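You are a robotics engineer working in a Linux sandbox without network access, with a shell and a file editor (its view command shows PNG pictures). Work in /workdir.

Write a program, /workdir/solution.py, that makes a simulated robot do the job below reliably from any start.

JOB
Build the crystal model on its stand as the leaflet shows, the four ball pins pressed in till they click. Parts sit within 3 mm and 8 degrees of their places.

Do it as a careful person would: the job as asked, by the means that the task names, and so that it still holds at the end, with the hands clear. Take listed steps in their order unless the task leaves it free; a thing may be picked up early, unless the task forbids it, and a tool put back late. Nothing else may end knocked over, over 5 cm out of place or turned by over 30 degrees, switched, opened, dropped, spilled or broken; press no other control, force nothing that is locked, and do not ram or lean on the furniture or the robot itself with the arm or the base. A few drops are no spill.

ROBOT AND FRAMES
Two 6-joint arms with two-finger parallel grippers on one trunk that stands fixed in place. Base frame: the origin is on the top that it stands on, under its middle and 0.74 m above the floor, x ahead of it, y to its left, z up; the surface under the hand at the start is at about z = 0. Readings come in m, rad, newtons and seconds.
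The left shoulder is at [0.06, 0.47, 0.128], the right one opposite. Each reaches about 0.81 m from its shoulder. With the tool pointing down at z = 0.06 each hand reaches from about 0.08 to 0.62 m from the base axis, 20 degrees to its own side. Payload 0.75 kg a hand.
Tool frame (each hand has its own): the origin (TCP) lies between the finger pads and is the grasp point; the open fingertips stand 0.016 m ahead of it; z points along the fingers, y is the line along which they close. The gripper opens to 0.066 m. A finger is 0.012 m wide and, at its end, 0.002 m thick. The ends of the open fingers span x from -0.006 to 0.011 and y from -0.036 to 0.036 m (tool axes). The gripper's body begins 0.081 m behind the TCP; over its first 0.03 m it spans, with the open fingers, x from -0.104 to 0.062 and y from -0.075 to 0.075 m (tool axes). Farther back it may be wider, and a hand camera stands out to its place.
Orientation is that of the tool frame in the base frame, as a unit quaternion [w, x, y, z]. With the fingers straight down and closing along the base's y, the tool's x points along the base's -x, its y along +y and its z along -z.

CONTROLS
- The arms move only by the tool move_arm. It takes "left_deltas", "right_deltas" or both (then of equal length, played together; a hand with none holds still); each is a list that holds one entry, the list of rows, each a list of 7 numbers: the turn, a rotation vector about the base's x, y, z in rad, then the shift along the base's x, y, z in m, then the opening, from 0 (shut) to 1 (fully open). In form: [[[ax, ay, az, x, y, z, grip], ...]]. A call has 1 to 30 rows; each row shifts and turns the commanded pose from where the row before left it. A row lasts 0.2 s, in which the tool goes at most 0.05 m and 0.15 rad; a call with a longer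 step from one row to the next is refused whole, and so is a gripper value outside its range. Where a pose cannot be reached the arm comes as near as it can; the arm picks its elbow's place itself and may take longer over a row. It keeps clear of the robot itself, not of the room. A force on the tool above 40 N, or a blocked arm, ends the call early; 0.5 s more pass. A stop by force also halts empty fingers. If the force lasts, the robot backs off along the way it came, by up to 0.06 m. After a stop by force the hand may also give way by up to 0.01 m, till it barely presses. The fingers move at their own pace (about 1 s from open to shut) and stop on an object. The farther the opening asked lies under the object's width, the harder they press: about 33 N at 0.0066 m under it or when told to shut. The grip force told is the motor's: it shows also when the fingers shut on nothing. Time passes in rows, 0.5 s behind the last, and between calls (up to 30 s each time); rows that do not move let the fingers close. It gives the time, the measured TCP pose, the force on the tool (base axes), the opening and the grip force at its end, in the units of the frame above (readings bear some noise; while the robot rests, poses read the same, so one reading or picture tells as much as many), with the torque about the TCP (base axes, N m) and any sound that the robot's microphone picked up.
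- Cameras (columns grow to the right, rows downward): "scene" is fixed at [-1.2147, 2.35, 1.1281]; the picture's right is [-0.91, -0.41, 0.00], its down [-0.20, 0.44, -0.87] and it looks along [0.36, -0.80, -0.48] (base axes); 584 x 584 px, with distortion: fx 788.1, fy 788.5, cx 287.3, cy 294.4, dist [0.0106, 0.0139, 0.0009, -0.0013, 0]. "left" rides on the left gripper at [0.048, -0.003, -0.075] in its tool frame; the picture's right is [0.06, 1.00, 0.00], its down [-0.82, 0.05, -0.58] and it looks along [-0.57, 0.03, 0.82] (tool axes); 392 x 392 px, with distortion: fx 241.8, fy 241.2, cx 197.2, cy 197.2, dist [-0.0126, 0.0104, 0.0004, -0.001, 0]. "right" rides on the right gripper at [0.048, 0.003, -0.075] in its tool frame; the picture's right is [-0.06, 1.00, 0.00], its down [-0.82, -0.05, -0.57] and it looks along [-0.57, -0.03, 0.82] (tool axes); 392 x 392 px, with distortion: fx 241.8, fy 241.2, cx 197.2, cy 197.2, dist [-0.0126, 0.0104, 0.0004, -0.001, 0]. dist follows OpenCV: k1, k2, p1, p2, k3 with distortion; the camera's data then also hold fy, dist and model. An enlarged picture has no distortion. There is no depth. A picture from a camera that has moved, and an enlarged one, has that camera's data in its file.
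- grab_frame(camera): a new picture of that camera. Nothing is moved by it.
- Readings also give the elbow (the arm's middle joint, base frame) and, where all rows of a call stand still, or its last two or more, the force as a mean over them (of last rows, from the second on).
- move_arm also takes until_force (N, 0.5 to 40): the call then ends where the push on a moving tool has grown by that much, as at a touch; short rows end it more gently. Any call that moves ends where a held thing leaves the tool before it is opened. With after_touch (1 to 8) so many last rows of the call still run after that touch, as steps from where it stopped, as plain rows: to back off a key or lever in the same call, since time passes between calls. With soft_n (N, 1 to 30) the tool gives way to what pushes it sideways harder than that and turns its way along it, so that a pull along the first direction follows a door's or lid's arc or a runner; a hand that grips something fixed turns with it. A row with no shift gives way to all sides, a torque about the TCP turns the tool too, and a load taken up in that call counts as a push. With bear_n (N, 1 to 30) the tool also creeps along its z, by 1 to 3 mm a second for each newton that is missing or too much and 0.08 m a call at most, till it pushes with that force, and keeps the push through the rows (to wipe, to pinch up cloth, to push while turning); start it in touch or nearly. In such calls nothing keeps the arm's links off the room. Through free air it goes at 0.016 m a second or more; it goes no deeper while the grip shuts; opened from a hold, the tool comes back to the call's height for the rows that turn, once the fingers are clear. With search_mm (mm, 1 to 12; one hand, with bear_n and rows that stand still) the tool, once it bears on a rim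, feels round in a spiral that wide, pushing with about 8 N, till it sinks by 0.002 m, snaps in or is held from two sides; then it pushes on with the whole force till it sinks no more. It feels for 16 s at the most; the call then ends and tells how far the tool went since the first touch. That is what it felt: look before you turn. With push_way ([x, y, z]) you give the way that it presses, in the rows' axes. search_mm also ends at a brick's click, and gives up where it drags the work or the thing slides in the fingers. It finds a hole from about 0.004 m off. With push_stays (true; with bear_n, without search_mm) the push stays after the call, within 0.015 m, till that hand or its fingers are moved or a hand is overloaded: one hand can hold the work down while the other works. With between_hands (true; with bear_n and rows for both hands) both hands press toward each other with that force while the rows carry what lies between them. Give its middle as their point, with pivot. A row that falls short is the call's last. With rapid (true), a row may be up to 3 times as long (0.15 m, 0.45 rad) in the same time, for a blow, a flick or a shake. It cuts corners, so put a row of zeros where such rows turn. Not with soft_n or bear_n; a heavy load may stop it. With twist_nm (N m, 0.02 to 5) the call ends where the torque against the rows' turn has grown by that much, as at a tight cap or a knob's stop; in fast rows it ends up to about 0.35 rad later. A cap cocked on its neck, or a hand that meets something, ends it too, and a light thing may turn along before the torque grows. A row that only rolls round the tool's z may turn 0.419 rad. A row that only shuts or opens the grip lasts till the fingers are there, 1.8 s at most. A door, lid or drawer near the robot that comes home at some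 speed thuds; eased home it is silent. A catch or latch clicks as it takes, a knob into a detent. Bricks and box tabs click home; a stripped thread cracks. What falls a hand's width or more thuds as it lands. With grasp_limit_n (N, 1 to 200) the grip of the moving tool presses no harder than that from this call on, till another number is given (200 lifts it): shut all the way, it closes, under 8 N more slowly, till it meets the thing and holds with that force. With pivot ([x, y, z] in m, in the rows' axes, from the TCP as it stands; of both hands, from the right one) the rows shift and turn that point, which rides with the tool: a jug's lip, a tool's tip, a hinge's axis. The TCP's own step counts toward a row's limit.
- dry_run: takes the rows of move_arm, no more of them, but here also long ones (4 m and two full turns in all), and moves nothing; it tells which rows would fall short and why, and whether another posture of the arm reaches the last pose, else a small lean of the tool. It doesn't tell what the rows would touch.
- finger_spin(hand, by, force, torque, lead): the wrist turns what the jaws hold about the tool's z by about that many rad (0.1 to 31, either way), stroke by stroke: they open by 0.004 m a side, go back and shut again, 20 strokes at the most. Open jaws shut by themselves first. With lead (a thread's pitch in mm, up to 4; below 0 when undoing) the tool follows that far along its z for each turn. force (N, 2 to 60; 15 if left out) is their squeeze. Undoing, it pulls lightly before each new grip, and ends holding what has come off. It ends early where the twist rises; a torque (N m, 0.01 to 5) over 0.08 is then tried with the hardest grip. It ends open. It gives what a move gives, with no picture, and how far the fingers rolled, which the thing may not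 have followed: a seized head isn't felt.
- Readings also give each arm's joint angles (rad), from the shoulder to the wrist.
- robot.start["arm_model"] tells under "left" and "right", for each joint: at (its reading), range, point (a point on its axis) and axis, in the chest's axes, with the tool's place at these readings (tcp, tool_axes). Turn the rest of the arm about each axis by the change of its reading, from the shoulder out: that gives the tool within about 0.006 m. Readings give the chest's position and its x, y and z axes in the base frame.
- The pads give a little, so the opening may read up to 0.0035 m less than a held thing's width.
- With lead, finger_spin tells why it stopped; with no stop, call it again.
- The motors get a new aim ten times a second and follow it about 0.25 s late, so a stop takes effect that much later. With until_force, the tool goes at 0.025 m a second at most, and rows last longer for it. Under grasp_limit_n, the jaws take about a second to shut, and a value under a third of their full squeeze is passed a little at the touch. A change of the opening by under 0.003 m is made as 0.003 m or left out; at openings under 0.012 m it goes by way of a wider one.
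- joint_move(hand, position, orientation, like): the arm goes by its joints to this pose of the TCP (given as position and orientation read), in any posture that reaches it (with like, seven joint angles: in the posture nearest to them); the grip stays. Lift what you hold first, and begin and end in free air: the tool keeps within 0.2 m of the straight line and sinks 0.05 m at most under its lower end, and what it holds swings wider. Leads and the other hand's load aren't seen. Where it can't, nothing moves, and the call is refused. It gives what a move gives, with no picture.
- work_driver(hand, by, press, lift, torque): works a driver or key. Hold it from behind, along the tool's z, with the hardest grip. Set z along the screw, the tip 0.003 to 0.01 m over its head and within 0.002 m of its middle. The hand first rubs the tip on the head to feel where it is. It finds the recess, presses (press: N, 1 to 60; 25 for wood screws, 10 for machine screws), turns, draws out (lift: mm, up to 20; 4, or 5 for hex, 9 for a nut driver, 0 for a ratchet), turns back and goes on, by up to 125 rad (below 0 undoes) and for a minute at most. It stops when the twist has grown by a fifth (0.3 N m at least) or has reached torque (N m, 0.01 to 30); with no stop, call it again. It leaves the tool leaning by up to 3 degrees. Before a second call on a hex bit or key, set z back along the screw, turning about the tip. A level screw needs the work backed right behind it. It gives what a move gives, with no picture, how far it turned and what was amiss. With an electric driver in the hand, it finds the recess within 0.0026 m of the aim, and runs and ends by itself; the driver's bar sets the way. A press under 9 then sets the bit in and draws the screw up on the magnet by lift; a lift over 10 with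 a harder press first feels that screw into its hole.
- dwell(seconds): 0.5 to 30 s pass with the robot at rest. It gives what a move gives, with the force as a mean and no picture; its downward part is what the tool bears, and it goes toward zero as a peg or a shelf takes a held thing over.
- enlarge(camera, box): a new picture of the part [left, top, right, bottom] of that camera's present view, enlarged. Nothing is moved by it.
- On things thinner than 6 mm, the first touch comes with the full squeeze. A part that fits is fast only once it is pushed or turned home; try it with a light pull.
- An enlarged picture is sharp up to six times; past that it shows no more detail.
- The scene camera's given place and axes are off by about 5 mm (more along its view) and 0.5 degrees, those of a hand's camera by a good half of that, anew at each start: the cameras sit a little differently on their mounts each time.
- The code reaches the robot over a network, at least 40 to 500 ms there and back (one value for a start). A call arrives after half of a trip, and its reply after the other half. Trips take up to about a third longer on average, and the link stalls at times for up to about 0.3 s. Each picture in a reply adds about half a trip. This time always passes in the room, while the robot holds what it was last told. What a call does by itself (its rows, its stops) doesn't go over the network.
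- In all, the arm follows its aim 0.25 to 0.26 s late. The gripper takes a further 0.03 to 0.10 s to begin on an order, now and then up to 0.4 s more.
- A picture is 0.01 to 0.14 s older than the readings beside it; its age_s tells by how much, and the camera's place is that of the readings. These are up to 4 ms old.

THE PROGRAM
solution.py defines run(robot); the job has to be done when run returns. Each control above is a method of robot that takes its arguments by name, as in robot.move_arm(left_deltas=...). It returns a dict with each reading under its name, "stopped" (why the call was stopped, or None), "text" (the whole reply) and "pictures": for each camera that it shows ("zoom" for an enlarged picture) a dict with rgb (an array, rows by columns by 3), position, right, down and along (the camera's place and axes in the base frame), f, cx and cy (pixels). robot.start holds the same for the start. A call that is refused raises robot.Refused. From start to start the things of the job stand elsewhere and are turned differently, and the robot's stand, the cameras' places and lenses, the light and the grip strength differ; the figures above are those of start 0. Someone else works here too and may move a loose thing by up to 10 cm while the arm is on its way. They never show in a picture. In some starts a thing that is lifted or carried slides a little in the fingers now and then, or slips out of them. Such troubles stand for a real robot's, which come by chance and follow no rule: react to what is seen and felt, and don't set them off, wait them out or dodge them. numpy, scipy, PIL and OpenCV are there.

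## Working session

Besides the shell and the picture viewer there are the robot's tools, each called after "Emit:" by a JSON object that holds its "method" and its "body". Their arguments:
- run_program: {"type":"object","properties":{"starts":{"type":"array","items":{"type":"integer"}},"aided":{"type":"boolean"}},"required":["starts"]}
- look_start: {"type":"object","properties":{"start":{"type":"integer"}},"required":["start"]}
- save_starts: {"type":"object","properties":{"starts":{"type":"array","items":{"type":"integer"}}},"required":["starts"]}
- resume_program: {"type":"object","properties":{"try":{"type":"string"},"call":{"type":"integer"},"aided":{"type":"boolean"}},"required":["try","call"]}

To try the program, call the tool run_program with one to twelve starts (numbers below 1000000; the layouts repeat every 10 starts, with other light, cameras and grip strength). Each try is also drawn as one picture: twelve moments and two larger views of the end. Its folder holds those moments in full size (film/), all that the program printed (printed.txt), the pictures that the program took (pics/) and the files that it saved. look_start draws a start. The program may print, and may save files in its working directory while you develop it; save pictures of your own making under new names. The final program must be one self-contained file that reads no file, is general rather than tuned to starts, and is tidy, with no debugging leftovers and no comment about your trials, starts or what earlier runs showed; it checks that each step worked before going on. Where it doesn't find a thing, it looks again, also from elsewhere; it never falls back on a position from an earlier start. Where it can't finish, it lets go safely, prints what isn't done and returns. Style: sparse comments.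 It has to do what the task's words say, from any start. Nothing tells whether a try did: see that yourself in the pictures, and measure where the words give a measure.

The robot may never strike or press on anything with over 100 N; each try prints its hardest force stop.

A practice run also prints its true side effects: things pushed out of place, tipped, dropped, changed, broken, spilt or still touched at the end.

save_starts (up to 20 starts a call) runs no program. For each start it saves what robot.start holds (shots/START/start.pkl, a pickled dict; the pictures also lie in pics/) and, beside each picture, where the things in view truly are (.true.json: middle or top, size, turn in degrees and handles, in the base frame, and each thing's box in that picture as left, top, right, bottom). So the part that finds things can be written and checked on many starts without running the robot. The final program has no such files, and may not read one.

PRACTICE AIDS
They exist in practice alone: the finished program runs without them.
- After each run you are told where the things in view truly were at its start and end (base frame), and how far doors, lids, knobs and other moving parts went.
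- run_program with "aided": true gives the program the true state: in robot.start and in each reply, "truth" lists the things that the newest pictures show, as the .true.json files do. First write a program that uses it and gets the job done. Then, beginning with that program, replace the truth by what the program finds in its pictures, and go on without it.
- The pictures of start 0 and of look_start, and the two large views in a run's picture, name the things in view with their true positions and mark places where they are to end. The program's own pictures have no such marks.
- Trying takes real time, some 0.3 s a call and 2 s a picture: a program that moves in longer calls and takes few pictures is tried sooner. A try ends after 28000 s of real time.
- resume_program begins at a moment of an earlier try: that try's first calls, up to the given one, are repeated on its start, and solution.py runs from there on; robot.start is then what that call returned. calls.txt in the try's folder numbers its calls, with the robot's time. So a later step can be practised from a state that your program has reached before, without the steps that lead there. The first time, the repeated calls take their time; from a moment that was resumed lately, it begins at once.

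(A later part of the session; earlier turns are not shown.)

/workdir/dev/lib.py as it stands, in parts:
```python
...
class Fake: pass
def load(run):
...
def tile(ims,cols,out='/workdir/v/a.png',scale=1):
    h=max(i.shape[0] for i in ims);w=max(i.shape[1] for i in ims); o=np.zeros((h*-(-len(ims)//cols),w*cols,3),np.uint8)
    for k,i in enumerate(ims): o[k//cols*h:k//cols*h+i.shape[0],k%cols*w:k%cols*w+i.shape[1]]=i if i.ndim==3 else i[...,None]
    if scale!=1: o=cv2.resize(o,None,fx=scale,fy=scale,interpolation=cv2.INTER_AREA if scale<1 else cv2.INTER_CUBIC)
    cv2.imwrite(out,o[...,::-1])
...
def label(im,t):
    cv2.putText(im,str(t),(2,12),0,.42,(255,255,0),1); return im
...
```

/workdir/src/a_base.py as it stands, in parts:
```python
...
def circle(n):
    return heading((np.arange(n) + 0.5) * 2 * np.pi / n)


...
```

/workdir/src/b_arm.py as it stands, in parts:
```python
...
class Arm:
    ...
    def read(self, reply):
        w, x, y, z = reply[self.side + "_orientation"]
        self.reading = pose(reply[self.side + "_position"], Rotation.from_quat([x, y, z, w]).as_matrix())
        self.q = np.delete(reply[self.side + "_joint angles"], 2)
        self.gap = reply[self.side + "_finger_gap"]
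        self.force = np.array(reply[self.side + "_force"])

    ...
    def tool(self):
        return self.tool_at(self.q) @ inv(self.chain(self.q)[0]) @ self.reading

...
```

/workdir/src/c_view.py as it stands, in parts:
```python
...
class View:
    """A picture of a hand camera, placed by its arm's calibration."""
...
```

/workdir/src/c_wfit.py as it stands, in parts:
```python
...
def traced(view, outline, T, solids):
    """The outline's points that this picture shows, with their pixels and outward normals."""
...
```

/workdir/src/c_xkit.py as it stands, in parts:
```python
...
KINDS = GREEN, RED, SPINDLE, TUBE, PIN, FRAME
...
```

```bash
cd /workdir; cat src/d_cal.py src/e_find.py
```

```text
# ---------------------------------------------------------------- calibration

class Calibration:
    """Fits an arm's joint, base and camera errors so that its pictures agree on the balls and the boards."""

    def __init__(self, arm):
        self.arm, self.views = arm, []
        self.colours, self.places, self.sightings = [], np.zeros((0, 3)), []
        self.boards, self.board_sightings = np.zeros((0, 3)), []

    def add(self, view):
        view.place()
        self.views.append(view)
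        self.match(view, 0.16)
        self.solve(4)

    def match(self, view, doubt):
        balls = [(colour, *ball) for colour in RADIUS for ball in view.balls(colour)]
        centres = [view.eye + view.T[:3, :3] @ axis * RADIUS[colour] / np.sin(half) for colour, axis, half in balls]
        keep = [i for i, c in enumerate(centres) if -0.02 - 0.3 * doubt < c[2] < 0.12 + 0.2 * doubt]
        expected = unit((self.places - view.eye) @ view.T[:3, :3])
        pairs = [(i, k, balls[i][1] - expected[k]) for i in keep for k, colour in enumerate(self.colours)
                 if colour == balls[i][0] and norm(balls[i][1] - expected[k]) < doubt + 0.03
                 and abs(np.log(norm(centres[i] - view.eye) / norm(self.places[k] - view.eye))) < 0.12 + 0.4 * doubt]
        shifts = [np.zeros(3)] + [d for _, _, d in pairs if norm(d) < doubt]
        shift = max(shifts, key=lambda s: len({i for i, _, d in pairs if norm(d - s) < 0.035}) - norm(s) / 0.09)
        for i in keep:
            miss, k = min([(norm(d - shift), k) for j, k, d in pairs if j == i], default=(1, 0))
            if miss > 0.03 + 0.1 * doubt:
                k = len(self.colours)
                self.colours.append(balls[i][0])
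                self.places = np.r_[self.places, [centres[i]]]
            self.sightings.append((view, k, *balls[i][1:]))

    def rematch(self):
        self.colours, self.places, self.sightings = [], np.zeros((0, 3)), []
        for view in self.views:
            self.match(view, 0.0)
        self.solve(8)

    def add_board(self, view, fit, T):
        """Takes in one picture's fit of a board that lies flat at about T."""
        state = planar(T)
        same = np.flatnonzero(norm((self.boards - state) * [1, 1, 0.1]) < 0.012)
        if not len(same):
            same, self.boards = [len(self.boards)], np.r_[self.boards, [state]]
        spread = np.linalg.inv(fit.information + np.eye(6)) + np.diag([0.0015] * 3 + [0.0002] * 3) ** 2
        self.board_sightings.append((view, same[-1], inv(view.T) @ fit.T, np.linalg.inv(np.linalg.cholesky(spread))))

    def solve(self, rounds):
        arm, n = self.arm, len(CAL_SPREAD)
        m = n + self.places.size
        for turn in range(rounds):
            H, g = np.eye(m + self.boards.size) * 10.0, np.zeros(m + self.boards.size)
            tolerance = max(2.5, 40 / 3 ** turn)

            def add(columns, J, r, scale=tolerance):
                w = 1 / (1 + r @ r / scale ** 2)
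                H[np.ix_(columns, columns)] += w * J.T @ J
                g[columns] += w * J.T @ r

            add(np.arange(n), np.diag(1 / CAL_SPREAD), arm.cal / CAL_SPREAD, np.inf)
            twists = {view: arm.camera_twists(view.q) for view in self.views}

            def moves(view, X):
                return twists[view][3:] + np.cross(twists[view][:3].T, X).T

            for k, X in enumerate(self.places):
                add([n + 3 * k + 2], np.array([[1 / 0.006]]), np.array([(X[2] - 0.02) / 0.006]), 1.5)
            for view, k, axis, half in self.sightings:
                ray, far = view.T[:3, :3] @ axis, RADIUS[self.colours[k]] / np.sin(half)
                W = swing(UP, ray).T / (far * np.array([[0.0015], [0.0015], [0.04]]))
                add(np.r_[:n, n + 3 * k:n + 3 * k + 3], W @ np.c_[moves(view, self.places[k]), -np.eye(3)],
                    W @ (view.eye + far * ray - self.places[k]))
            for view, k, seen, W in self.board_sightings:
                T = view.T @ seen
                J = np.c_[np.r_[twists[view][:3], moves(view, T[:3, 3])], -np.eye(6)[:, [3, 4, 2]]]
                add(np.r_[:n, m + 3 * k:m + 3 * k + 3], W @ J, W @ offset(T, flat(*self.boards[k])), 2 * tolerance)
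            step = -np.linalg.solve(H, g)
            arm.cal = arm.cal + step[:n]
            self.places = self.places + step[n:m].reshape(-1, 3)
            self.boards = self.boards + step[m:].reshape(-1, 3)
            for view in self.views:
                view.place()


# ---------------------------------------------------------------- finding things

def fit_stand(view, T, solids=None, spread=(0.02, 0.02, 0.03, 0.006, 0.006, 0.006)):
    coarse = Fit(deck_outline, T, [view], spread, 1.3 * spread[3], solids)
    return Fit(stand_outline, T, [view], spread, 0.0007, solids, start=coarse.T)


def search_stand(views, near, reach, yaw=0.0):
    image, X = top_view(views, "wood", DECK, near - reach, near + reach, 0.003)
    return best_patch(image.clip(-0.1, 0.4), X, *rectangle(0.075, 0.075), yaw + np.radians(np.arange(-45, 45, 3)))


def search_tray(views, side):
    image, X = top_view(views, "warm", TRAY_TOP, (0.05, side * 0.33 - 0.33), (0.65, side * 0.33 + 0.33), 0.004)
    T = best_patch(image.clip(0, 0.7), X, *rectangle(0.135, 0.125, 0.02), np.radians(np.arange(-30, 31, 1.5)))
    return Fit(tray_outline, T, views, [0.01, 0.01, 0.02, 0.005, 0.005, 0.005], 0.008)


def search_leaflet(views):
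    def weight(x, y):
        outside = np.maximum(-x, np.abs(y) - 0.206)
        return -np.sign(outside) * (outside < 0.02) * (x < 0.03)

    image, X = top_view(views, "grey", 0.005, (0.35, -0.45), (0.7, 0.45), 0.004)
    T = best_patch(image.clip(-0.17), X, weight, 0.23, np.radians(np.arange(-21, 22, 1.5)))
    return Fit(leaflet_outline, T, views, [0.001, 0.02, 0.03, 0.01, 0.02, 0.001], 0.02)


def locate_balls(views, colour):
    """The centres on which two or more pictures agree."""
    sightings = [(view.eye, view.T[:3, :3] @ axis, RADIUS[colour] / np.sin(half))
                 for view in views for axis, half in view.balls(colour)]
    if not sightings:
        return []
    eyes, rays, far = map(np.array, zip(*sightings))
    along = rays[:, :, None] * rays[:, None]
    weights = ((np.eye(3) - along) / 0.006 ** 2 + along / 0.05 ** 2) / far[:, None, None] ** 2
    guesses, left, centres = eyes + far[:, None] * rays, np.ones(len(far), bool), []
    pulls = (weights @ guesses[..., None])

    def misses(X):
        d = X[..., None, :] - guesses
        return np.einsum("...ni,nij,...nj->...n", d, weights, d)

    for i in np.argsort(far):
        if left[i]:
            agree = (misses(np.linalg.solve(weights + weights[i], pulls + pulls[i])[..., 0]) < 9) & left
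            agree = agree[np.argmax(agree.sum(1) * agree[:, i])]
            if agree[i] and agree.sum() > 1:
                centres.append((np.linalg.solve(weights[agree].sum(0), pulls[agree].sum(0))[:, 0], agree.sum()))
                left &= ~agree
    return centres


def streaks(views, layer, X, radius, solids):
    """How well each row of points stands out from both its sides, as a thin rod there would."""
    total, count = np.zeros(len(X)), np.zeros(len(X))
    for view in views:
        across = (radius + 0.003) * unit(np.cross(X[:, -1] - X[:, 0], X[:, 0] - view.eye))[:, None]
        uv = view.project(np.array([X, X - across, X + across]))
        seen = view.sees(uv).all(0) & ~hidden(view.eye, X.reshape(-1, 3), solids).reshape(X.shape[:2])
        middle, one, other = sample(view.layer(layer), uv)
        if layer == "any":
            contrast = np.sqrt(np.sum((middle - one) * (middle - other), -1).clip(0)) - 0.3 * norm(one - other)
        else:
            contrast = middle - np.maximum(one, other)
        total += np.sum(np.clip(contrast / 0.2, 0, 1) * seen, 1)
        count += seen.sum(1)
    return total / (count + 0.2 * count.max() + 1)


def shaft_of(views, centre, solids, axes=None):
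    """The likeliest axis of a pin whose ball is at the centre, and how clearly its shaft shows."""
    if axes is None:
        axes = globe(6000)[np.abs(centre[2] - PIN.foot * globe(6000)[:, 2] - 0.037) < 0.038]
    X = centre - axes[:, None] * np.linspace(0.02, PIN.foot - 0.004, 10)[:, None]
    scores = streaks(facing(views, centre), "any", X, PIN.stem, np.r_[solids, [[*centre, PIN.ball + 0.002]]])
    return axes[scores.argmax()], scores.max()


def bore_of(views, kind, centre, axes=globe(3000)):
    """The likeliest axis of a bead's bore, and how clearly its mouth shows."""
    out = np.swapaxes(swing(UP, axes) @ circle(20).T, 1, 2)
    total, count = np.zeros(len(axes)), np.zeros(len(axes))
    for view in views:
        facing_us = axes @ unit(view.eye - centre)
        mouths = centre + kind.foot * axes * np.sign(facing_us)[:, None]
        uv = view.project(np.array([mouths[:, None] + radius * out for radius in (0.0033, 0.005, 0.0066)]))
        hole, chamfer, rim = sample(view.layer("any", 1.2), uv)
        contrast = 0.5 * np.clip(norm(chamfer - rim) / 0.15, 0, 1) + 0.5 * np.clip((rim - hole)[..., 2] / 0.25, -0.3, 1)
        weight = view.sees(uv).all(0) * np.clip(2 * np.abs(facing_us) - 0.6, 0, 1)[:, None]
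        total += np.mean(contrast * weight, 1)
        count += weight.mean(1)
    scores = total / (count + 0.25)
    return axes[scores.argmax()], scores.max()


def fit_held(view, kind, T):
    """Fits a part in the fingers, where it may have slid or turned away from the pose T."""
    if kind.layer in RADIUS:
        centre = Fit(lambda eye: kind.outline(eye)[:1], T, [view], [1e-4] * 3 + [0.004] * 3, 0.006).T[:3, 3]
        axes = globe(12000)[globe(12000) @ T[:3, 2] > 0.75]
        axis, score = shaft_of([view], centre, np.zeros((0, 4)), axes) if kind is PIN else bore_of([view], kind, centre, axes)
        note("held axis", score, np.degrees(angle(axis, T[:3, 2])))  #D
        turned = swing(T[:3, 2], axis) if score > 0.35 else np.eye(3)
        return Fit(kind.outline, pose(centre, turned @ T[:3, :3]), [view], [0.03] * 3 + [0.002] * 3, 0.001)
    return Fit(kind.outline, T, [view], [0.05] * 3 + [0.003] * 3, 0.005)


def facing(views, X, n=6):
    """The nearest pictures that show a point."""
    showing = [view for view in views if view.sees(view.project(X + 0.012 * globe(12))).any()]
    return sorted(showing, key=lambda view: norm(view.eye - X) / view.f)[:n]


def sleeve_guesses(views, kind, low, high):
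    """Poses of spindles or tubes, standing or lying, wherever their colour shows in a top view."""
    peaks = []
    for z in (0.04, 0.015):
        image, X = top_view(views, kind.layer, z, low, high)
        image = np.nan_to_num(image, nan=np.nanmax(image)).astype(np.float32)
        raised = cv2.morphologyEx(image, cv2.MORPH_TOPHAT, cv2.getStructuringElement(cv2.MORPH_ELLIPSE, (19, 19)))
        raised = cv2.GaussianBlur(cv2.erode(raised, np.ones((3, 3))), (0, 0), 2)
        tops = (raised == cv2.dilate(raised, np.ones((15, 15)))) & (raised > 0.06)
        peaks += list(X[tops][np.argsort(-raised[tops])[:25]])
    return peaks


def sleeve_at(views, kind, X, solids):
    lying, shifts = circle(60), np.r_[CENTRE, 0.003 * circle(6)]
    poses = [pointing(X * [1, 1, 0] + shifts + (level + kind.foot) * UP, UP) for level in (0, TRAY_TOP, DECK)]
    poses += [pointing(X * [1, 1, 0] + along * lying + (level + max(kind.ball, kind.stem)) * UP,
                       unit(lying + 13 * kind.ball * UP))
              for level in (0, TRAY_TOP, DECK) for along in (0, 0.008, 0.016, 0.024)]
    poses, views = np.concatenate(poses), facing(views, X)
    spine = np.linspace(-0.95, 0.95, 12) * kind.foot
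    scores = streaks(views, kind.layer, apply(poses, spine[np.abs(spine) > kind.ball, None] * UP), kind.stem, solids)
    return poses[scores.argmax()]


def frame_guesses(views, low, high):
    def weight(x, y):
        off = np.abs(np.maximum(np.abs(x), np.abs(y)) - 0.05)
        return (off < 0.003) * 1.0 - (np.abs(off - 0.009) < 0.003)

    for z in (0.021, 0.013, 0.004):
        image, X = top_view(views, "white", z + 0.003, low, high)
        yield shifted(best_patch(image, X, weight, 0.09, np.radians(np.arange(0, 90, 3))), z * UP)
```

```bash
cd /workdir; cat src/f_bench.py src/g_plan.py; cat dev/rec.py dev/lib.py dev/build.sh dev/sub.py
```

```text
# ---------------------------------------------------------------- the bench

def lattice(xs, ys, zs, radius):
    return [[x, y, z, radius] for x in xs for y in ys for z in zs]


def finger_spheres():
    for z in (0.0155, 0.011, 0.005, -0.002, -0.011, -0.022, -0.036, -0.052, -0.07):
        radius = 0.001 + 0.13 * (0.016 - z)
        wide = 0.0053 + 0.262 * (0.016 - z) - 0.8 * radius
        yield from lattice(PAD_X + np.array([-wide, 0, wide]), [radius], [z], radius)


PAD_X = 0.003
LENS = np.array([0.048, 0, -0.075])
FINGER = np.array(list(finger_spheres()))
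PALM = np.array(lattice((-0.017, 0.002, 0.021), np.linspace(-0.064, 0.064, 9), [-0.093], 0.014)
                + lattice([0], (-0.015, 0.015), (-0.13, -0.17), 0.036)
                + lattice((-0.047, -0.07, -0.093), (-0.01, 0.01), (-0.112, -0.138), 0.018)
                + [[0.052, 0, -0.083, 0.016]])
PEGS = np.array([[x, y, 0] for x in (-0.095, -0.03, 0.035) for y in (0.093, 0.031, -0.031, -0.093)][:-1])


def placed(T, spheres):
    centres = apply(T, spheres[:, :3])
    return np.concatenate([centres, np.broadcast_to(spheres[:, 3:], centres.shape[:-1] + (1,))], -1)


def hand_spheres(arm, q, gap, loaded=False):
    """Spheres that cover the hand and the forearm at these joint readings."""
    finger = FINGER + [0, gap / 2, 0, 0]
    load = [placed(arm.hold, arm.held.spheres())] if loaded and arm.held else []
    T, joints, _ = arm.chain(q + arm.bend(q))
    shares = np.linspace(0, 0.6, 5)[:, None]
    forearm = apply(arm.base(), joints[..., 3:4, :] * (1 - shares) + joints[..., 2:3, :] * shares)
    forearm = np.concatenate([forearm, np.full(forearm.shape[:-1] + (1,), 0.04)], -1)
    hand = placed(arm.base() @ T, np.concatenate([finger, finger * [1, -1, 1, 1], PALM, *load]))
    return np.concatenate([hand, forearm], -2)


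def solid(T, centre, half=(0, 0, 0), radius=0.0):
    """A box with rounded edges; it also serves as a ball or a rod."""
    return T @ pose(centre), np.array(half, float), radius


def part_solids(kind, T):
    if kind is FRAME:
        bars = [solid(T, c, np.abs(np.cross(UP, c)) + [0, 0, 0.001], 0.003) for c in SOCKETS]
        return bars + [solid(T, c, (0.004, 0.004, 0), 0.004) for c in CORNERS]
    top = (kind.foot - kind.stem) * kind.flips
    bottom, square = kind.stem - kind.foot, 0.3 * kind.stem
    stem = solid(T, (top + bottom) / 2 * UP, square + (top - bottom) / 2 * UP, kind.stem - square)
    return [solid(T, (0, 0, 0), radius=kind.ball)] * (kind.ball > 0) + [stem] * (kind.stem > 0)


def clearance(spheres, solids, enough=0.03):
    """The room that each set of spheres has from the table and the solids."""
    every = spheres.reshape(-1, 4)
    room = np.minimum(every[:, 2] - every[:, 3] + 0.0015, enough)
    low, high = (np.ascontiguousarray((every[:, :3] + s * (every[:, 3:] + enough)).T) for s in (-1, 1))
    for T, half, radius in solids:
        centre, extent = T[:3, 3], np.abs(T[:3, :3]) @ half + radius
        near = np.flatnonzero((low[2] < centre[2] + extent[2]) & (low[1] < centre[1] + extent[1])
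                              & (high[1] > centre[1] - extent[1]) & (low[0] < centre[0] + extent[0])
                              & (high[0] > centre[0] - extent[0]))
        beyond = np.abs((every[near, :3] - centre) @ T[:3, :3]) - half
        distance = norm(beyond.clip(0)) + beyond.max(1).clip(None, 0) - radius - every[near, 3]
        room[near] = np.minimum(room[near], distance)
    return room.reshape(spheres.shape[:-1]).min(-1)


class Part:
    def __init__(self, kind, T):
        self.kind, self.T, self.setbacks = kind, T, 0

    @property
    def place(self):
        return self.T[:3, 3]


class Bench:
    """What is known of the things on the table. Fitted parts are kept in the stand's frame."""

    def __init__(self):
        self.stand, self.loose, self.fitted = None, [], []
        self.fixtures = [solid(np.eye(4), (-0.005, 0, 0.2), (0, 0, 0.2), 0.055)]

    def add_arm(self, T):
        self.fixtures += [solid(T @ flat(0, 0, k * np.pi / 4), (0, 0, 0), (0.1025, 0.0425, 0.018)) for k in range(4)]
        self.fixtures.append(solid(T, (0, 0, 0.07), (0, 0, 0.05), 0.07))

    def add_tray(self, T, pegged):
        self.fixtures.append(solid(T, (0, 0, 0), (0.135, 0.125, TRAY_TOP - 0.0015)))
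        if pegged:
            self.fixtures += [solid(T, peg, (0, 0, 0.021), 0.0028) for peg in PEGS]
        else:
            self.fixtures.append(solid(T, (-0.1, -0.027, 0), (0.015, 0.089, 0.0255)))
            self.fixtures += [solid(T, (x, -0.035, 0), (0.005, 0.07, 0.0165)) for x in (0.017, 0.073)]

    def add_leaflet(self, T):
        self.fixtures.append(solid(T @ pose(R=about(1, 0.3)), (0.04, 0, 0.15), (0.042, 0.212, 0.16)))
        self.fixtures.append(solid(T, (0.1, 0, 0), (0.08, 0.212, 0.06)))

    def on_stand(self):
        return [Part(part.kind, self.stand @ part.T) for part in self.fitted]

    def solids(self, without=None):
        solids = self.fixtures + [solid(self.stand, (0, 0, 0), (0.075, 0.075, DECK - 0.001))]
        solids += [solid(self.stand, rod, (0, 0, ROD_TOP - 0.003), 0.003) for rod in RODS]
        for part in self.loose + self.on_stand():
            if part is not without:
                solids += part_solids(part.kind, part.T)
        return solids

    def blockers(self, but_at=None, arm=None):
        """Spheres for whatever may hide an edge, leaving out the part at one place."""
        parts = self.loose + self.on_stand() + ([Part(arm.held, arm.tool() @ arm.hold)] if arm and arm.held else [])
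        spheres = [placed(part.T, part.kind.spheres()) for part in parts
                   if but_at is None or norm(part.place - but_at) > 0.012]
        return np.concatenate([np.zeros((0, 4)), *spheres]) + [0, 0, 0, 0.0015]

    def missing(self, kind):
        return kind.count - sum(part.kind is kind for part in self.loose + self.fitted)

    def could_lie_at(self, X):
        taken = any(norm(part.place - X) < 0.018 and part.kind is not FRAME for part in self.loose + self.on_stand())
        return (not taken and -0.1 < X[0] < 0.68 and abs(X[1]) < 0.72 and X[2] < 0.1
                and clearance(np.array([[*X, 0]]), self.fixtures) > 0.004)

    def move_stand(self, T):
        self.stand = flat(*planar(T))
        for fitted in self.on_stand():
            self.loose = [part for part in self.loose if norm(part.place - fitted.place) > 0.012]

    def review_balls(self, views, least=2):
        """Brings the loose beads and pins up to date with these pictures."""
        for colour, level in BALL_LEVELS.items():
            known = [part for part in self.loose if part.kind.layer == colour]
            for part in known:
                dots = part.place + 0.009 * circle(8)
                shares = [np.mean(sample(view.layer(colour), view.project(dots)) > level) for view in views
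                          if view.sees(view.project(dots)).all()]
                if len(shares) > 1 and max(shares) < 0.4:
                    self.loose.remove(part)
            for centre, sightings in locate_balls(views, colour):
                same = [part for part in known if part in self.loose and norm(part.place - centre) < 0.018]
                if same and sightings >= least:
                    same[0].T = pose(centre, same[0].T[:3, :3])
                elif sightings >= least and self.could_lie_at(centre):
                    self.loose.append(self.ball_part(views, colour, centre))

    def ball_part(self, views, colour, centre):
        if colour == "red":
            axis, score = shaft_of(views, centre, self.blockers(centre))
            if score > 0.36 or centre[2] > 0.05:
                return Part(PIN, pointing(centre, axis))
        return Part(RED if colour == "red" else GREEN, pose(centre))

    def look_for(self, kind, views, low, high):
        """Adds the spindles, tubes or frame that these pictures show, as far as any are missing."""
        if kind is FRAME:
            guesses = frame_guesses(views, low, high)
        else:
            guesses = [sleeve_at(views, kind, X, self.blockers()) for X in sleeve_guesses(views, kind, low, high)
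                       if self.could_lie_at(X + 0.02 * UP)]
        fits = [Fit(kind.outline, T, facing(views, T[:3, 3]), [0.1] * 3 + [0.004] * 3, 0.004, self.blockers())
                for T in guesses]
        for fit in sorted(fits, key=lambda fit: -fit.support):
            if fit.support > kind.support and self.missing(kind) > 0 and self.could_lie_at(fit.T[:3, 3]):
                self.loose.append(Part(kind, fit.T))


# ---------------------------------------------------------------- planning

def tool_turns():
    leans = [np.sin(lean) * circle(n) - np.cos(lean) * UP
             for lean, n in ((1e-6, 1), (0.17, 8), (0.34, 12), (0.5, 16), (0.65, 20), (0.79, 24))]
    rolls = about(2, np.arange(24) * np.pi / 12) @ np.diag([-1.0, 1, -1])
    return (swing(-UP, np.concatenate(leans))[:, None] @ rolls).reshape(-1, 3, 3)


TURNS = tool_turns()
FLIP = np.diag([1.0, -1, -1, 1])
CRUISE, BACK_OFF, LIFT, HOVER = 0.172, 0.045, 0.04, 0.016
LEAST_ROOM, RELEASE_PLAY = 0.002, 0.009

Goal = namedtuple("Goal", "T rise fall")  # a part's resting pose, the height it comes from, how far it may slide down
Grasp = namedtuple("Grasp", "cost tool gap hold")
Plan = namedtuple("Plan", "cost arm grasp goal T fall")


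def strain(q):
    return np.sum(np.exp((Q_LOW - q).clip(None, 0) / 0.08) + np.exp((q - Q_HIGH).clip(None, 0) / 0.08), -1)


def lean_cost(T):
    return (angle(T[..., :3, 2], -UP) / 0.8) ** 2


def crowding(room):
    return np.where(room < LEAST_ROOM, np.inf, (np.clip(0.007 - room, 0, None) / 0.0025) ** 2)


def backed(T, distance):
    return shifted(T, -distance * T[..., :3, 2])


def grip_choices(part):
    """Tool orientations with their gripped points, and what speaks against each."""
    kind, axis, closing = part.kind, part.T[:3, 2], TURNS[:, :, 1]
    if isinstance(kind, Bead):
        R = TURNS[np.abs(closing @ axis) < 0.5]
        unseen = np.arccos(np.abs(R @ unit(LENS) @ axis)) - 0.7
        return R, np.tile(part.place, (len(R), 1)), 8 * (R[:, :, 1] @ axis) ** 2 + 2 * unseen.clip(0, 0.6)
    if kind is FRAME:
        bars = np.repeat(apply(part.T, SOCKETS), len(TURNS), 0)
        R, across = np.tile(TURNS, (4, 1, 1)), unit(bars - part.place)
        square, points = across * np.sign(np.sum(across * R[:, :, 1], 1) + 1e-9)[:, None], bars
    else:
        R, square = TURNS, unit(closing - np.outer(closing @ axis, axis))
        points = part.place - np.outer(np.sign(R[:, :, 2] @ axis), axis) * (kind.foot - 0.011) * kind.flips
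    near = angle(R[:, :, 1], square) < 0.15
    return swing(R[near, :, 1], square[near]) @ R[near], points[near], np.zeros(near.sum())


def grasps(bench, arm, part):
    R, points, base_cost = grip_choices(part)
    kind, solids, own = part.kind, bench.solids(part), part_solids(part.kind, part.T)
    best, tools, gaps = np.full(len(R), np.inf), pose(points, R), np.zeros(len(R))
    for depth, shallow in ((0.003, 0), (0.006, 0.15), (0.009, 0.9), (0.0115, 3), (0.0135, 8)):
        T = pose(points - R @ [PAD_X, 0, depth], R)
        q, usable = arm.joints_for(np.array([T, backed(T, 0.02), backed(T, BACK_OFF), shifted(T, LIFT * UP)]))
        for play, narrow in ((0.018, 0), (0.009, 1)):
            cost = base_cost + shallow + narrow + lean_cost(T) + strain(q).max(0)
            i = np.flatnonzero(usable.all(0) & (cost < best))
            room = clearance(hand_spheres(arm, q[:, i], kind.width + play), solids, 0.008).min(0)
            fouls = clearance(hand_spheres(arm, q[0, i], kind.width + 0.003), own, 0.002) < 0
            cost = cost[i] + crowding(room - fouls)
            i, cost = i[cost < best[i]], cost[cost < best[i]]
            best[i], tools[i], gaps[i] = cost, T[i], kind.width + play
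    holds = inv(tools) @ part.T
    if kind.flips:
        holds[holds[:, 2, 2] > 0] @= FLIP
    return [Grasp(*values) for values in zip(best, tools, gaps, holds) if np.isfinite(values[0])]


def best_plan(bench, arm, kind, grasp_list, goals):
    """The cheapest way to bring a part, in one of these grasps, to one of these goals; None if there is none."""
    if not grasp_list:
        return None
    n = 4 if kind is FRAME else 24
    rests = np.array([goal.T for goal in goals])[:, None] @ flat(0, 0, np.arange(n) * 2 * np.pi / n)
    holds = inv(np.array([grasp.hold for grasp in grasp_list]))
    g, s, y = np.nonzero(np.einsum("syi,gi->gsy", rests[..., 2, :3], holds[:, :3, 2]) < -0.5)
    tools = rests[s, y] @ holds[g]
    rises, falls = np.array([goal[1:] for goal in goals])[s].T
    costs = np.array([grasp.cost for grasp in grasp_list])[g] + lean_cost(tools)
    order, solids, best = np.argsort(costs), bench.solids(), None

    def column(i, heights):
        return arm.joints_for(shifted(tools[i], heights[..., None] * UP))

    def room_at(q):
        return clearance(hand_spheres(arm, q, kind.width + RELEASE_PLAY), solids, 0.012) - 0.003

    for i in np.array_split(order, len(order) // 1500 + 1):
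        if not len(i) or best and costs[i[0]] > best.cost - 0.3:
            break
        q, usable = column(i, np.array([falls[i], rises[i]]))
        i, q = i[usable.all(0)], q[:, usable.all(0)]
        rough = costs[i] + strain(q).max(0) + crowding(room_at(q[0]))
        i = i[np.argsort(rough)[:min(80, np.isfinite(rough).sum())]]
        if not len(i):
            continue
        heights = np.linspace(rises[i], 0, 14)
        q, usable = column(i, heights)
        total = costs[i] + np.maximum.accumulate(strain(q) + crowding(room_at(q) * usable)) + (heights / 0.06) ** 2
        total[heights > falls[i] + 1e-6] = np.inf
        level, j = np.unravel_index(total.argmin(), total.shape)
        if total[level, j] < (best.cost if best else np.inf):
            k = i[j]
            best = Plan(total[level, j], arm, grasp_list[g[k]], goals[s[k]], rests[s[k], y[k]], heights[level, j])
    return best


def resting_goals(bench, kind, giver, taker):
    """Poses on the bare table, within reach of both arms, from which the taker can best grip a part."""
    x, y = np.meshgrid(np.arange(0.04, 0.47, 0.015), np.arange(-0.36, 0.37, 0.015))
    spots, size = np.c_[x.ravel(), y.ravel(), np.zeros(x.size)], max(kind.ball, kind.stem)
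    away = np.arctan2(*(spots - taker.shoulder).T[1::-1])
    if kind is PIN:
        rests = [flat(*spots.T[:2], away + turn, size) @ pose(R=about(1, -1.41)) for turn in (-0.8, -0.35, 0.35, 0.8)]
    else:
        rests = [flat(*spots.T[:2], away + turn, kind.foot) for turn in ((0.4, -0.4) if kind is FRAME else (0,))]
    rests = np.concatenate(rests)
    room = clearance(placed(shifted(rests, UP), kind.spheres()), [(shifted(T, UP), *rest) for T, *rest in bench.solids()], 0.05)
    cost = np.where(room < 0.012, np.inf, ((0.05 - room) / 0.03) ** 2)
    cost += (np.clip(0.22 - norm(rests[:, :2, 3] - bench.stand[:2, 3]), 0, None) / 0.08) ** 2
    for arm in (giver, taker):
        cost += ((norm(rests[:, :2, 3] - arm.shoulder[:2]) - 0.38) / 0.13) ** 2
    for _ in range(8):
        T = rests[cost.argmin()]
        if np.isfinite(cost.min()):
            yield Goal(T, LIFT, 0.0)
        cost[(norm(rests[:, :3, 3] - T[:3, 3]) < 0.05) & (norm(rests[:, :3, 1] - T[:3, 1]) < 0.3)] = np.inf


def viewpoint(bench, arm, X, distances, penalty, pitches=(0.2, 0.38)):
    """Joint readings from which the hand's camera has X in plain view; penalty rates the directions from X."""
    rays = [about(0, side) @ about(1, -pitch) @ UP for pitch in pitches for side in (-0.33, 0, 0.33)
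            if pitch < 0.25 or not side and not arm.held]
    spots = np.array([LENS + distance * ray for distance in distances for ray in rays])
    R = np.repeat(TURNS[::2], len(spots), 0)
    T = pose(X - (R @ np.tile(spots, (len(TURNS[::2]), 1))[..., None])[..., 0], R)
    q, usable = arm.joints_for(T)
    usable &= T[:, 2, 3] > CRUISE + 0.012
    q, eyes, solids = q[usable], apply(T[usable], LENS), bench.solids()
    cost = penalty(unit(eyes - X)) + 5 * norm(eyes - X) + 2 * strain(q) + norm((q - arm.q) * [1, 1, 1, 0.5, 0.5, 0.3])
    for i in np.array_split(np.argsort(cost), len(cost) // 40 + 1):
        spheres = hand_spheres(arm, q[i], arm.gap, True)
        sight = X + unit(eyes[i] - X)[:, None] * np.linspace(0.085, 0.25, 20)[:, None]
        plain = clearance(np.insert(sight, 3, 0.012, -1), bench.fixtures) > 0
        good = plain & (clearance(spheres, solids) > 0.02) & ((spheres[..., 2] - spheres[..., 3]).min(1) > CRUISE - 0.005)
        if good.any():
            return q[i[good.argmax()]]
    raise Halt("there is no viewpoint")


def route(bench, arm, goal):
    """Joint readings that lead to the goal well clear of everything: up, across and down."""
    solids, gap, rng = bench.solids(), max(arm.gap, arm.grip * FULL_GAP), np.random.default_rng(0)

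    def raised(q, level):
        spheres, T = hand_spheres(arm, q, gap, True), arm.tool_at(q)
        rise = level - (spheres[:, 2] - spheres[:, 3]).min()
        if rise < 0.004:
            return q
        inward = unit((arm.shoulder - T[:3, 3]) * [1, 1, 0])
        options = arm.joints_for(shifted(T, rise * (UP + np.outer([0, 0.3, 0.6, 1, 1.5], inward))))[0]
        return options[np.argmax(options[:, 2] > Q_LOW[2])].clip(Q_LOW, Q_HIGH)

    def spare_room(path):
        spheres = hand_spheres(arm, between([arm.q, *path], 30), gap, True)
        room = clearance(spheres, solids)
        run = np.r_[0, np.cumsum(norm(np.diff(spheres[..., :3], axis=0)).max(1))]
        needed = np.minimum(np.minimum(room[0] + 0.08 * run, room[-1] + 0.08 * (run[-1] - run)) - 0.004, 0.018)
        return (room - needed).min(), room.min() - min(room[0] - 0.002, room[-1] - 0.002, 0.005)

    def candidates():
        if np.abs(goal - arm.q).max() < 0.25:
            yield [goal]
        for level in (CRUISE, CRUISE + 0.025, CRUISE + 0.06):
            yield [raised(arm.q, level), raised(goal, level), goal]
        for _ in range(150):
            ends = [raised(q, rng.uniform(0.08, 0.24)) for q in (arm.q, goal)]
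            knots = np.array([ends[0], raised(np.mean(ends, 0), rng.uniform(0.18, 0.26)), ends[1]])
            yield [*(knots + rng.normal(size=(3, 6)) * rng.uniform(0, 0.2, (3, 1))).clip(Q_LOW, Q_HIGH), goal]

    rated = []
    for path in candidates():
        spare, least = spare_room(path)
        if spare > 0:
            return path
        rated += [(spare, path)] * bool(least > 0)
    if not rated:
        raise Halt("there is no clear way")
    return max(rated, key=lambda entry: entry[0])[1]


import pickle, time, traceback
np.set_printoptions(precision=2, suppress=True, linewidth=250)
NOTES, KEPT, REC = [], [], [None]
def note(*a, keep=None):
    r = REC[0]
    NOTES.append(f"{r.n if r else 0} " + ' '.join(f'{x:.3g}' if isinstance(x, (float, np.floating)) else ' '.join(str(x).split()) for x in a))
    if keep: KEPT.append((r.n if r else 0, keep[0], keep[1] and keep[1].name, keep[2], [(v.n, v.T) for v in keep[3]]))
_init = View.__init__
def _view_init(s, *a):
    _init(s, *a); s.n = REC[0].n if REC[0] else 0
View.__init__ = _view_init
class Rec:
    def __init__(s, robot):
        s.r = robot; s.start = robot.start; s.Refused = robot.Refused; s.log = [('start', {}, s.pack(robot.start))]; s.n = 0; REC[0] = s
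    def pack(s, r):
        r = dict(r); r['pictures'] = {k: dict(p, rgb=None) for k, p in r.get('pictures', {}).items()}
        return r
    def __getattr__(s, name):
        def f(**kw):
            r = getattr(s.r, name)(**kw); s.n += 1
            s.log.append((name, kw, s.pack(r)))
            extra = [l for l in r['text'].split('\n') if not l.startswith(('left_', 'right_', 'clock', 'chest')) and 'allow a turn' not in l and 'mean' not in l]
            if name != 'enlarge' and (extra or r['stopped']): note('   CALL', r['stopped'], extra)
            return r
        return f
def run(robot):
    robot = Rec(robot); t = time.time(); b = Builder(robot)
    try: main(b)
    except Exception: note(traceback.format_exc()); print(traceback.format_exc()[-500:])
    print('fitted', len(b.bench.fitted), 'cpu', round(time.process_time()), 'wall', round(time.time() - t), 'halts', sum('HALT' in n or 'MISSING' in n for n in NOTES))
    open('notes.txt', 'w').write('\n'.join(NOTES) + '\n')
    state = dict(arms={a.side: (a.cal, a.origin, a.cast) for a in b.arms}, stand=b.bench.stand, fixtures=b.bench.fixtures,
                 loose=[(p.kind.name, p.T) for p in b.bench.loose], fitted=[(p.kind.name, p.T) for p in b.bench.fitted])
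    pickle.dump((robot.log, KEPT, state), open('log.pkl', 'wb'))
def main(b):
    b.build()
import glob,pickle,sys,time
for f in sorted(glob.glob('/workdir/src/*.py')): exec(compile(open(f).read(),f,'exec'))
np.set_printoptions(precision=2,suppress=True,linewidth=200)
def unpack(p): return dict(p,rgb=cv2.imdecode(p['rgb'],1))
class Fake: pass
def load(run):
    log=pickle.load(open(f'/workdir/runs/{run}/log.pkl','rb')); r=Fake(); r.start=log[0][2]
    arms={s:Arm(r,s) for s in('left','right')}; views=[]
    for n,(name,kw,rep) in enumerate(log):
        if name=='move_arm':
            for a in arms.values(): a.read(rep)
        if name=='enlarge' and kw['camera']!='scene':
            v=View(arms[kw['camera']],unpack(rep['pictures']['zoom'])); v.truth=rep.get('truth'); v.n=n; views.append(v)
    for a in arms.values():
        V=[v for v in views if v.arm is a][:13]
        if V: a.cast=colour_cast(V)
    return arms,views,log
def tile(ims,cols,out='/workdir/v/a.png',scale=1):
    h=max(i.shape[0] for i in ims);w=max(i.shape[1] for i in ims); o=np.zeros((h*-(-len(ims)//cols),w*cols,3),np.uint8)
    for k,i in enumerate(ims): o[k//cols*h:k//cols*h+i.shape[0],k%cols*w:k%cols*w+i.shape[1]]=i if i.ndim==3 else i[...,None]
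    if scale!=1: o=cv2.resize(o,None,fx=scale,fy=scale,interpolation=cv2.INTER_AREA if scale<1 else cv2.INTER_CUBIC)
    cv2.imwrite(out,o[...,::-1])
def dots(im,uv,col=(255,255,0),k=1):
    for u in np.reshape(uv,(-1,2)):
        x,y=np.round((u+.5)*k-.5).astype(int)
        if 0<=x<im.shape[1] and 0<=y<im.shape[0]: im[y,x]=col
    return im
def label(im,t):
    cv2.putText(im,str(t),(2,12),0,.42,(255,255,0),1); return im
def grey(a,lo,hi): return np.clip((np.nan_to_num(a,nan=lo)-lo)/(hi-lo)*255,0,255).astype(np.uint8)
#!/bin/bash
# build.sh [dev files...]
cd /workdir; cat src/*.py > solution.py
if [ $# -gt 0 ]; then cat dev/rec.py >> solution.py; for f in "$@"; do cat dev/$f >> solution.py; done; fi
python3 -m py_compile solution.py && wc -l solution.py
def sub(f,*pairs):
    s=open('/workdir/src/'+f).read()
    for a,b in pairs:
        assert a in s,(f,a); s=s.replace(a,b)
    open('/workdir/src/'+f,'w').write(s)
def cut(f,a,b,new):
    s=open('/workdir/src/'+f).read(); i=s.index(a); j=s.index(b,i+1) if b else len(s)
    open('/workdir/src/'+f,'w').write(s[:i]+new+s[j:])
```

View /workdir/runs/010_start40/film.png

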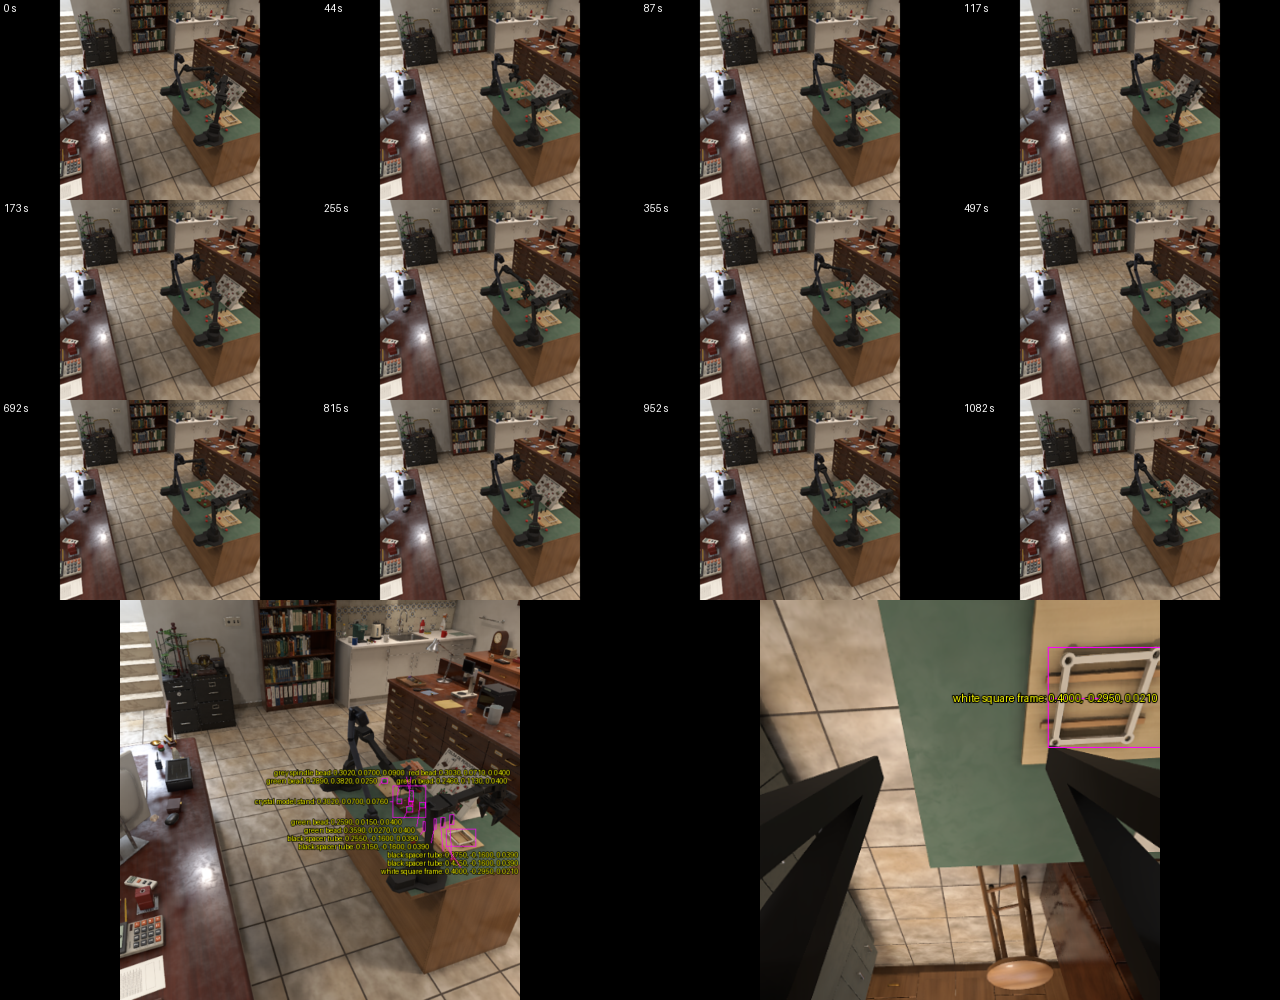

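```bash
cd /workdir; cat >> dev/lib.py <<'EOF'
def note(*a,keep=None):
    if VERB[0]: print(*a)
VERB=[False]
KIND={k.name:k for k in KINDS}
class Run:
    def __init__(s,run):
        s.dir=glob.glob(f'/workdir/runs/*{run}')[-1]
        s.log,s.kept,s.state=pickle.load(open(s.dir+'/log.pkl','rb'))
        r=Fake(); r.start=s.log[0][2]
        if 'arm_model' not in r.start or not r.start['pictures']: r.start=s.state['start']
        s.arms={k:Arm(r,k) for k in('left','right')}
        for k,a in s.arms.items(): a.cal,a.origin,a.cast=s.state['arms'][k]
        s.cache={}
    def at(s,n):
        for m in range(n,-1,-1):
            if 'left_position' in s.log[m][2]:
                for a in s.arms.values(): a.read(s.log[m][2])
                return
    def view(s,n):
        if n not in s.cache:
            name,kw,rep=s.log[n]; s.at(n)
            f=sorted(glob.glob(s.dir+'/pics/*_zoom.png'))
            idx=[i for i,l in enumerate(s.log) if l[0]=='enlarge']
            rgb=cv2.imread(f[len(f)-len(idx)+idx.index(n)])[...,::-1].copy()
            v=View(s.arms[kw['camera']],dict(rep['pictures']['zoom'],rgb=rgb)); v.n=n; v.tool=v.arm.tool(); v.truth=rep.get('truth'); s.cache[n]=v
        return s.cache[n]
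    def items(s,tag=None,kind=None,lo=0,hi=1e9):
        for n,t,k,T,vs in s.kept:
            if (tag is None or t in tag) and (kind is None or (k and kind in k)) and lo<=n<=hi:
                yield n,t,KIND.get(k),T,[s.view(m) for m,_ in vs]
    def pics(s,lo,hi): return [s.view(n) for n in range(lo,min(hi+1,len(s.log))) if s.log[n][0]=='enlarge']
def overlay(v,outline,T,text='',k=1,col=(255,255,0),im=None):
    if im is None: im=v.rgb.copy() if k==1 else cv2.resize(v.rgb,None,fx=k,fy=k,interpolation=cv2.INTER_CUBIC)
    for layer,X,uv,nrm in traced(v,outline,T,None):
        for u in uv: cv2.circle(im,tuple(np.round(((u+.5)*k-.5)*8).astype(int)),5,col,-1,cv2.LINE_AA,3)
    return label(im,text)
def show(r,tag=None,kind=None,lo=0,hi=1e9,cols=4,k=1,scale=1,most=12):
    ims=[overlay(vs[-1],kd.outline if kd else stand_outline,T,f'{n} {t}',k) for n,t,kd,T,vs in r.items(tag,kind,lo,hi)]
    tile(ims[:most],cols,scale=scale)
EOF
cat > dev/show.py <<'EOF'
import sys; sys.path.insert(0,'/workdir/dev')
from lib import *
r=Run(sys.argv[1]); a=dict(x.split('=') for x in sys.argv[2:])
if 'raw' in a:
    V=[r.view(int(n)) for n in a['raw'].split(',')] if a['raw'] else r.pics(int(a['lo']),int(a['hi']))
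    tile([label(v.rgb.copy(),v.n) for v in V],int(a.get('cols',4)),scale=float(a.get('scale',1)))
else: show(r,a.get('tag'),a.get('kind'),int(a.get('lo',0)),int(a.get('hi',10**6)),int(a.get('cols',4)),int(a.get('k',1)),float(a.get('scale',1)),int(a.get('most',12)))
EOF
ls runs/010_start40/pics | head -5; python3 dev/show.py 010_start40 lo=333 hi=378 most=16 scale=0.85; tail -42 runs/010_start40/notes.txt | cut -c1-200 | head -12; sed -n 372,380p runs/010_start40/calls.txt | cut -c1-300
python3 - <<'EOF'
import pickle
log,_,_=pickle.load(open('/workdir/runs/010_start40/log.pkl','rb'))
print(log[375][2]['text'], list(log[375][2]))
EOF
```

```text
000_left.json
000_left.png
000_right.json
000_right.png
000_scene.json
438 entered [[ 9.19 9.61 -6.52]] [ 1.9 -2.1 4.1]
439 HALT the ball pin did not go on
439 ==== ball pin 3
440 held axis 0.726 8.88
440 hold 0.75 {'red': 31, 'any': 26} [-21.99 149.13 -21.14 -0.24 0.14 -0.32]
442 held axis 0.625 21.5
442 hold 0.514 {'red': 27, 'any': 10} [ 176.49 316.38 -130.76 0.22 -0.22 0.68]
443 hover stand 0.705 78 {'brass': 22, 'wood': 17, 'light': 16} [ 0.11 -0.2 2.09 0.07 -0.3 0.58]
450 held axis 0.704 27.7
450 hold 0.73 {'red': 32, 'any': 22} [-185.51 -403.01 144.5 -0.03 0.13 -0.25]
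450 entered [[ 6.13 -34.7 4.07]] [-0.4 -4.8 7.8]
451 HALT the ball pin did not go on
372 843.9 s move_arm
373 846.5 s move_arm
374 846.9 s enlarge
375 849.7 s move_arm
376 851.2 s move_arm
377 854.0 s move_arm
378 854.4 s enlarge
379 858.4 s move_arm
380 858.9 s enlarge
clock: 849.7
left_position: [0.366, 0.4681, 0.2793]
left_orientation: [0.015, 0.033, 0.999, 0.023]
left_force: [11.0, -0.3, 4.7]
left_mean force: [9.43, -0.1, 5.22]
left_torque: [-0.07, 0.07, 0.0]
left_finger_gap: 0.0426
left_gripper_force: 0.0
left_joint angles: [0.037, -0.185, 0.0, 1.604, -0.047, 1.691, -0.037]
left_elbow: [0.064, 0.47, 0.4341]
right_position: [0.3142, 0.0153, 0.0616]
right_orientation: [-0.018, 0.975, -0.221, 0.016]
right_force: [2.1, 2.0, 5.8]
right_mean force: [5.36, 8.78, 3.7]
right_torque: [0.23, -0.09, 0.13]
right_finger_gap: 0.0273
right_gripper_force: 28.8
right_joint angles: [1.096, 0.726, 0.0, 1.018, -0.024, 1.354, -1.595]
right_elbow: [0.1709, -0.2531, 0.3131]
right joints allow a turn about the tool's z of: [4.538, -1.396]
chest position: [-0.0002, -0.0001, 0.1279]
chest axes: [[1.0, 0.0, 0.0], [0.0, 1.0, 0.0], [0.0, 0.0, 1.0]] ['stopped', 'text', 'clock', 'left_position', 'left_orientation', 'left_force', 'left_mean force', 'left_torque', 'left_finger_gap', 'left_gripper_force', 'left_joint angles', 'left_elbow', 'right_position', 'right_orientation', 'right_force', 'right_mean force', 'right_torque', 'right_finger_gap', 'right_gripper_force', 'right_joint angles', 'right_elbow', "right joints allow a turn about the tool's z of", 'chest position', 'chest axes', 'truth', 'pictures']
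```

View /workdir/v/a.png

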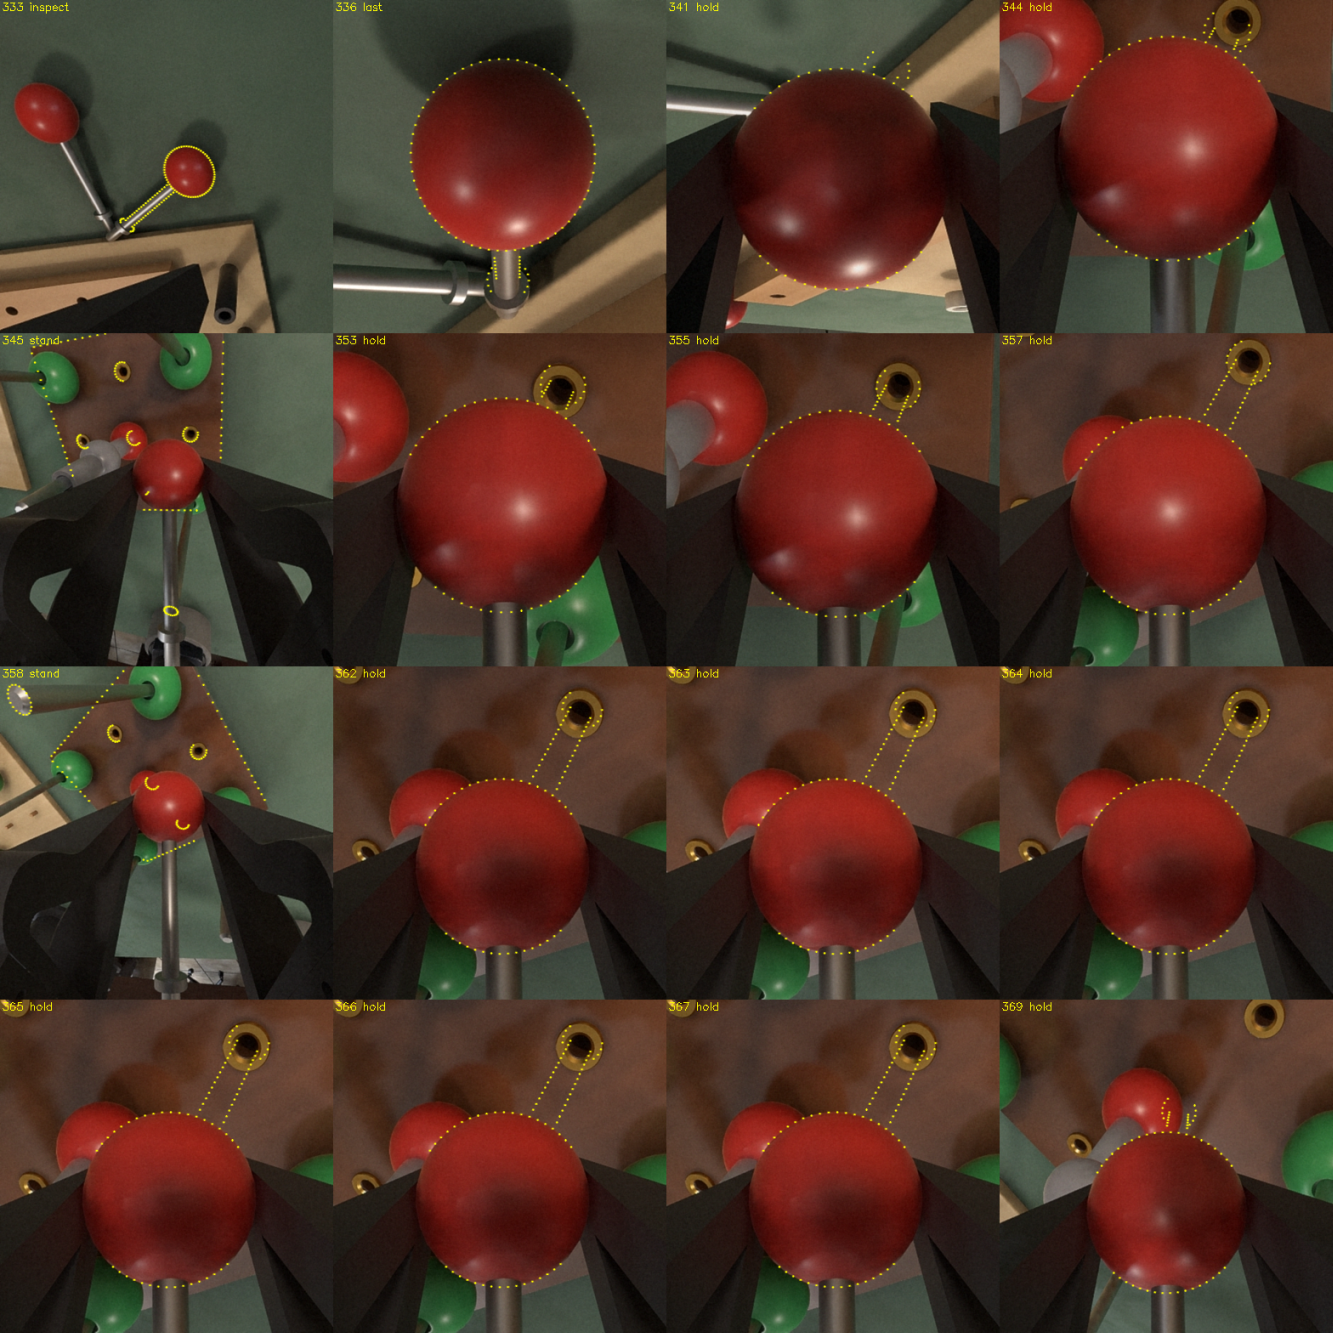

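```bash
cd /workdir; python3 dev/show.py 010_start40 lo=385 hi=440 most=16 scale=0.85
```

```text
(no output)
```

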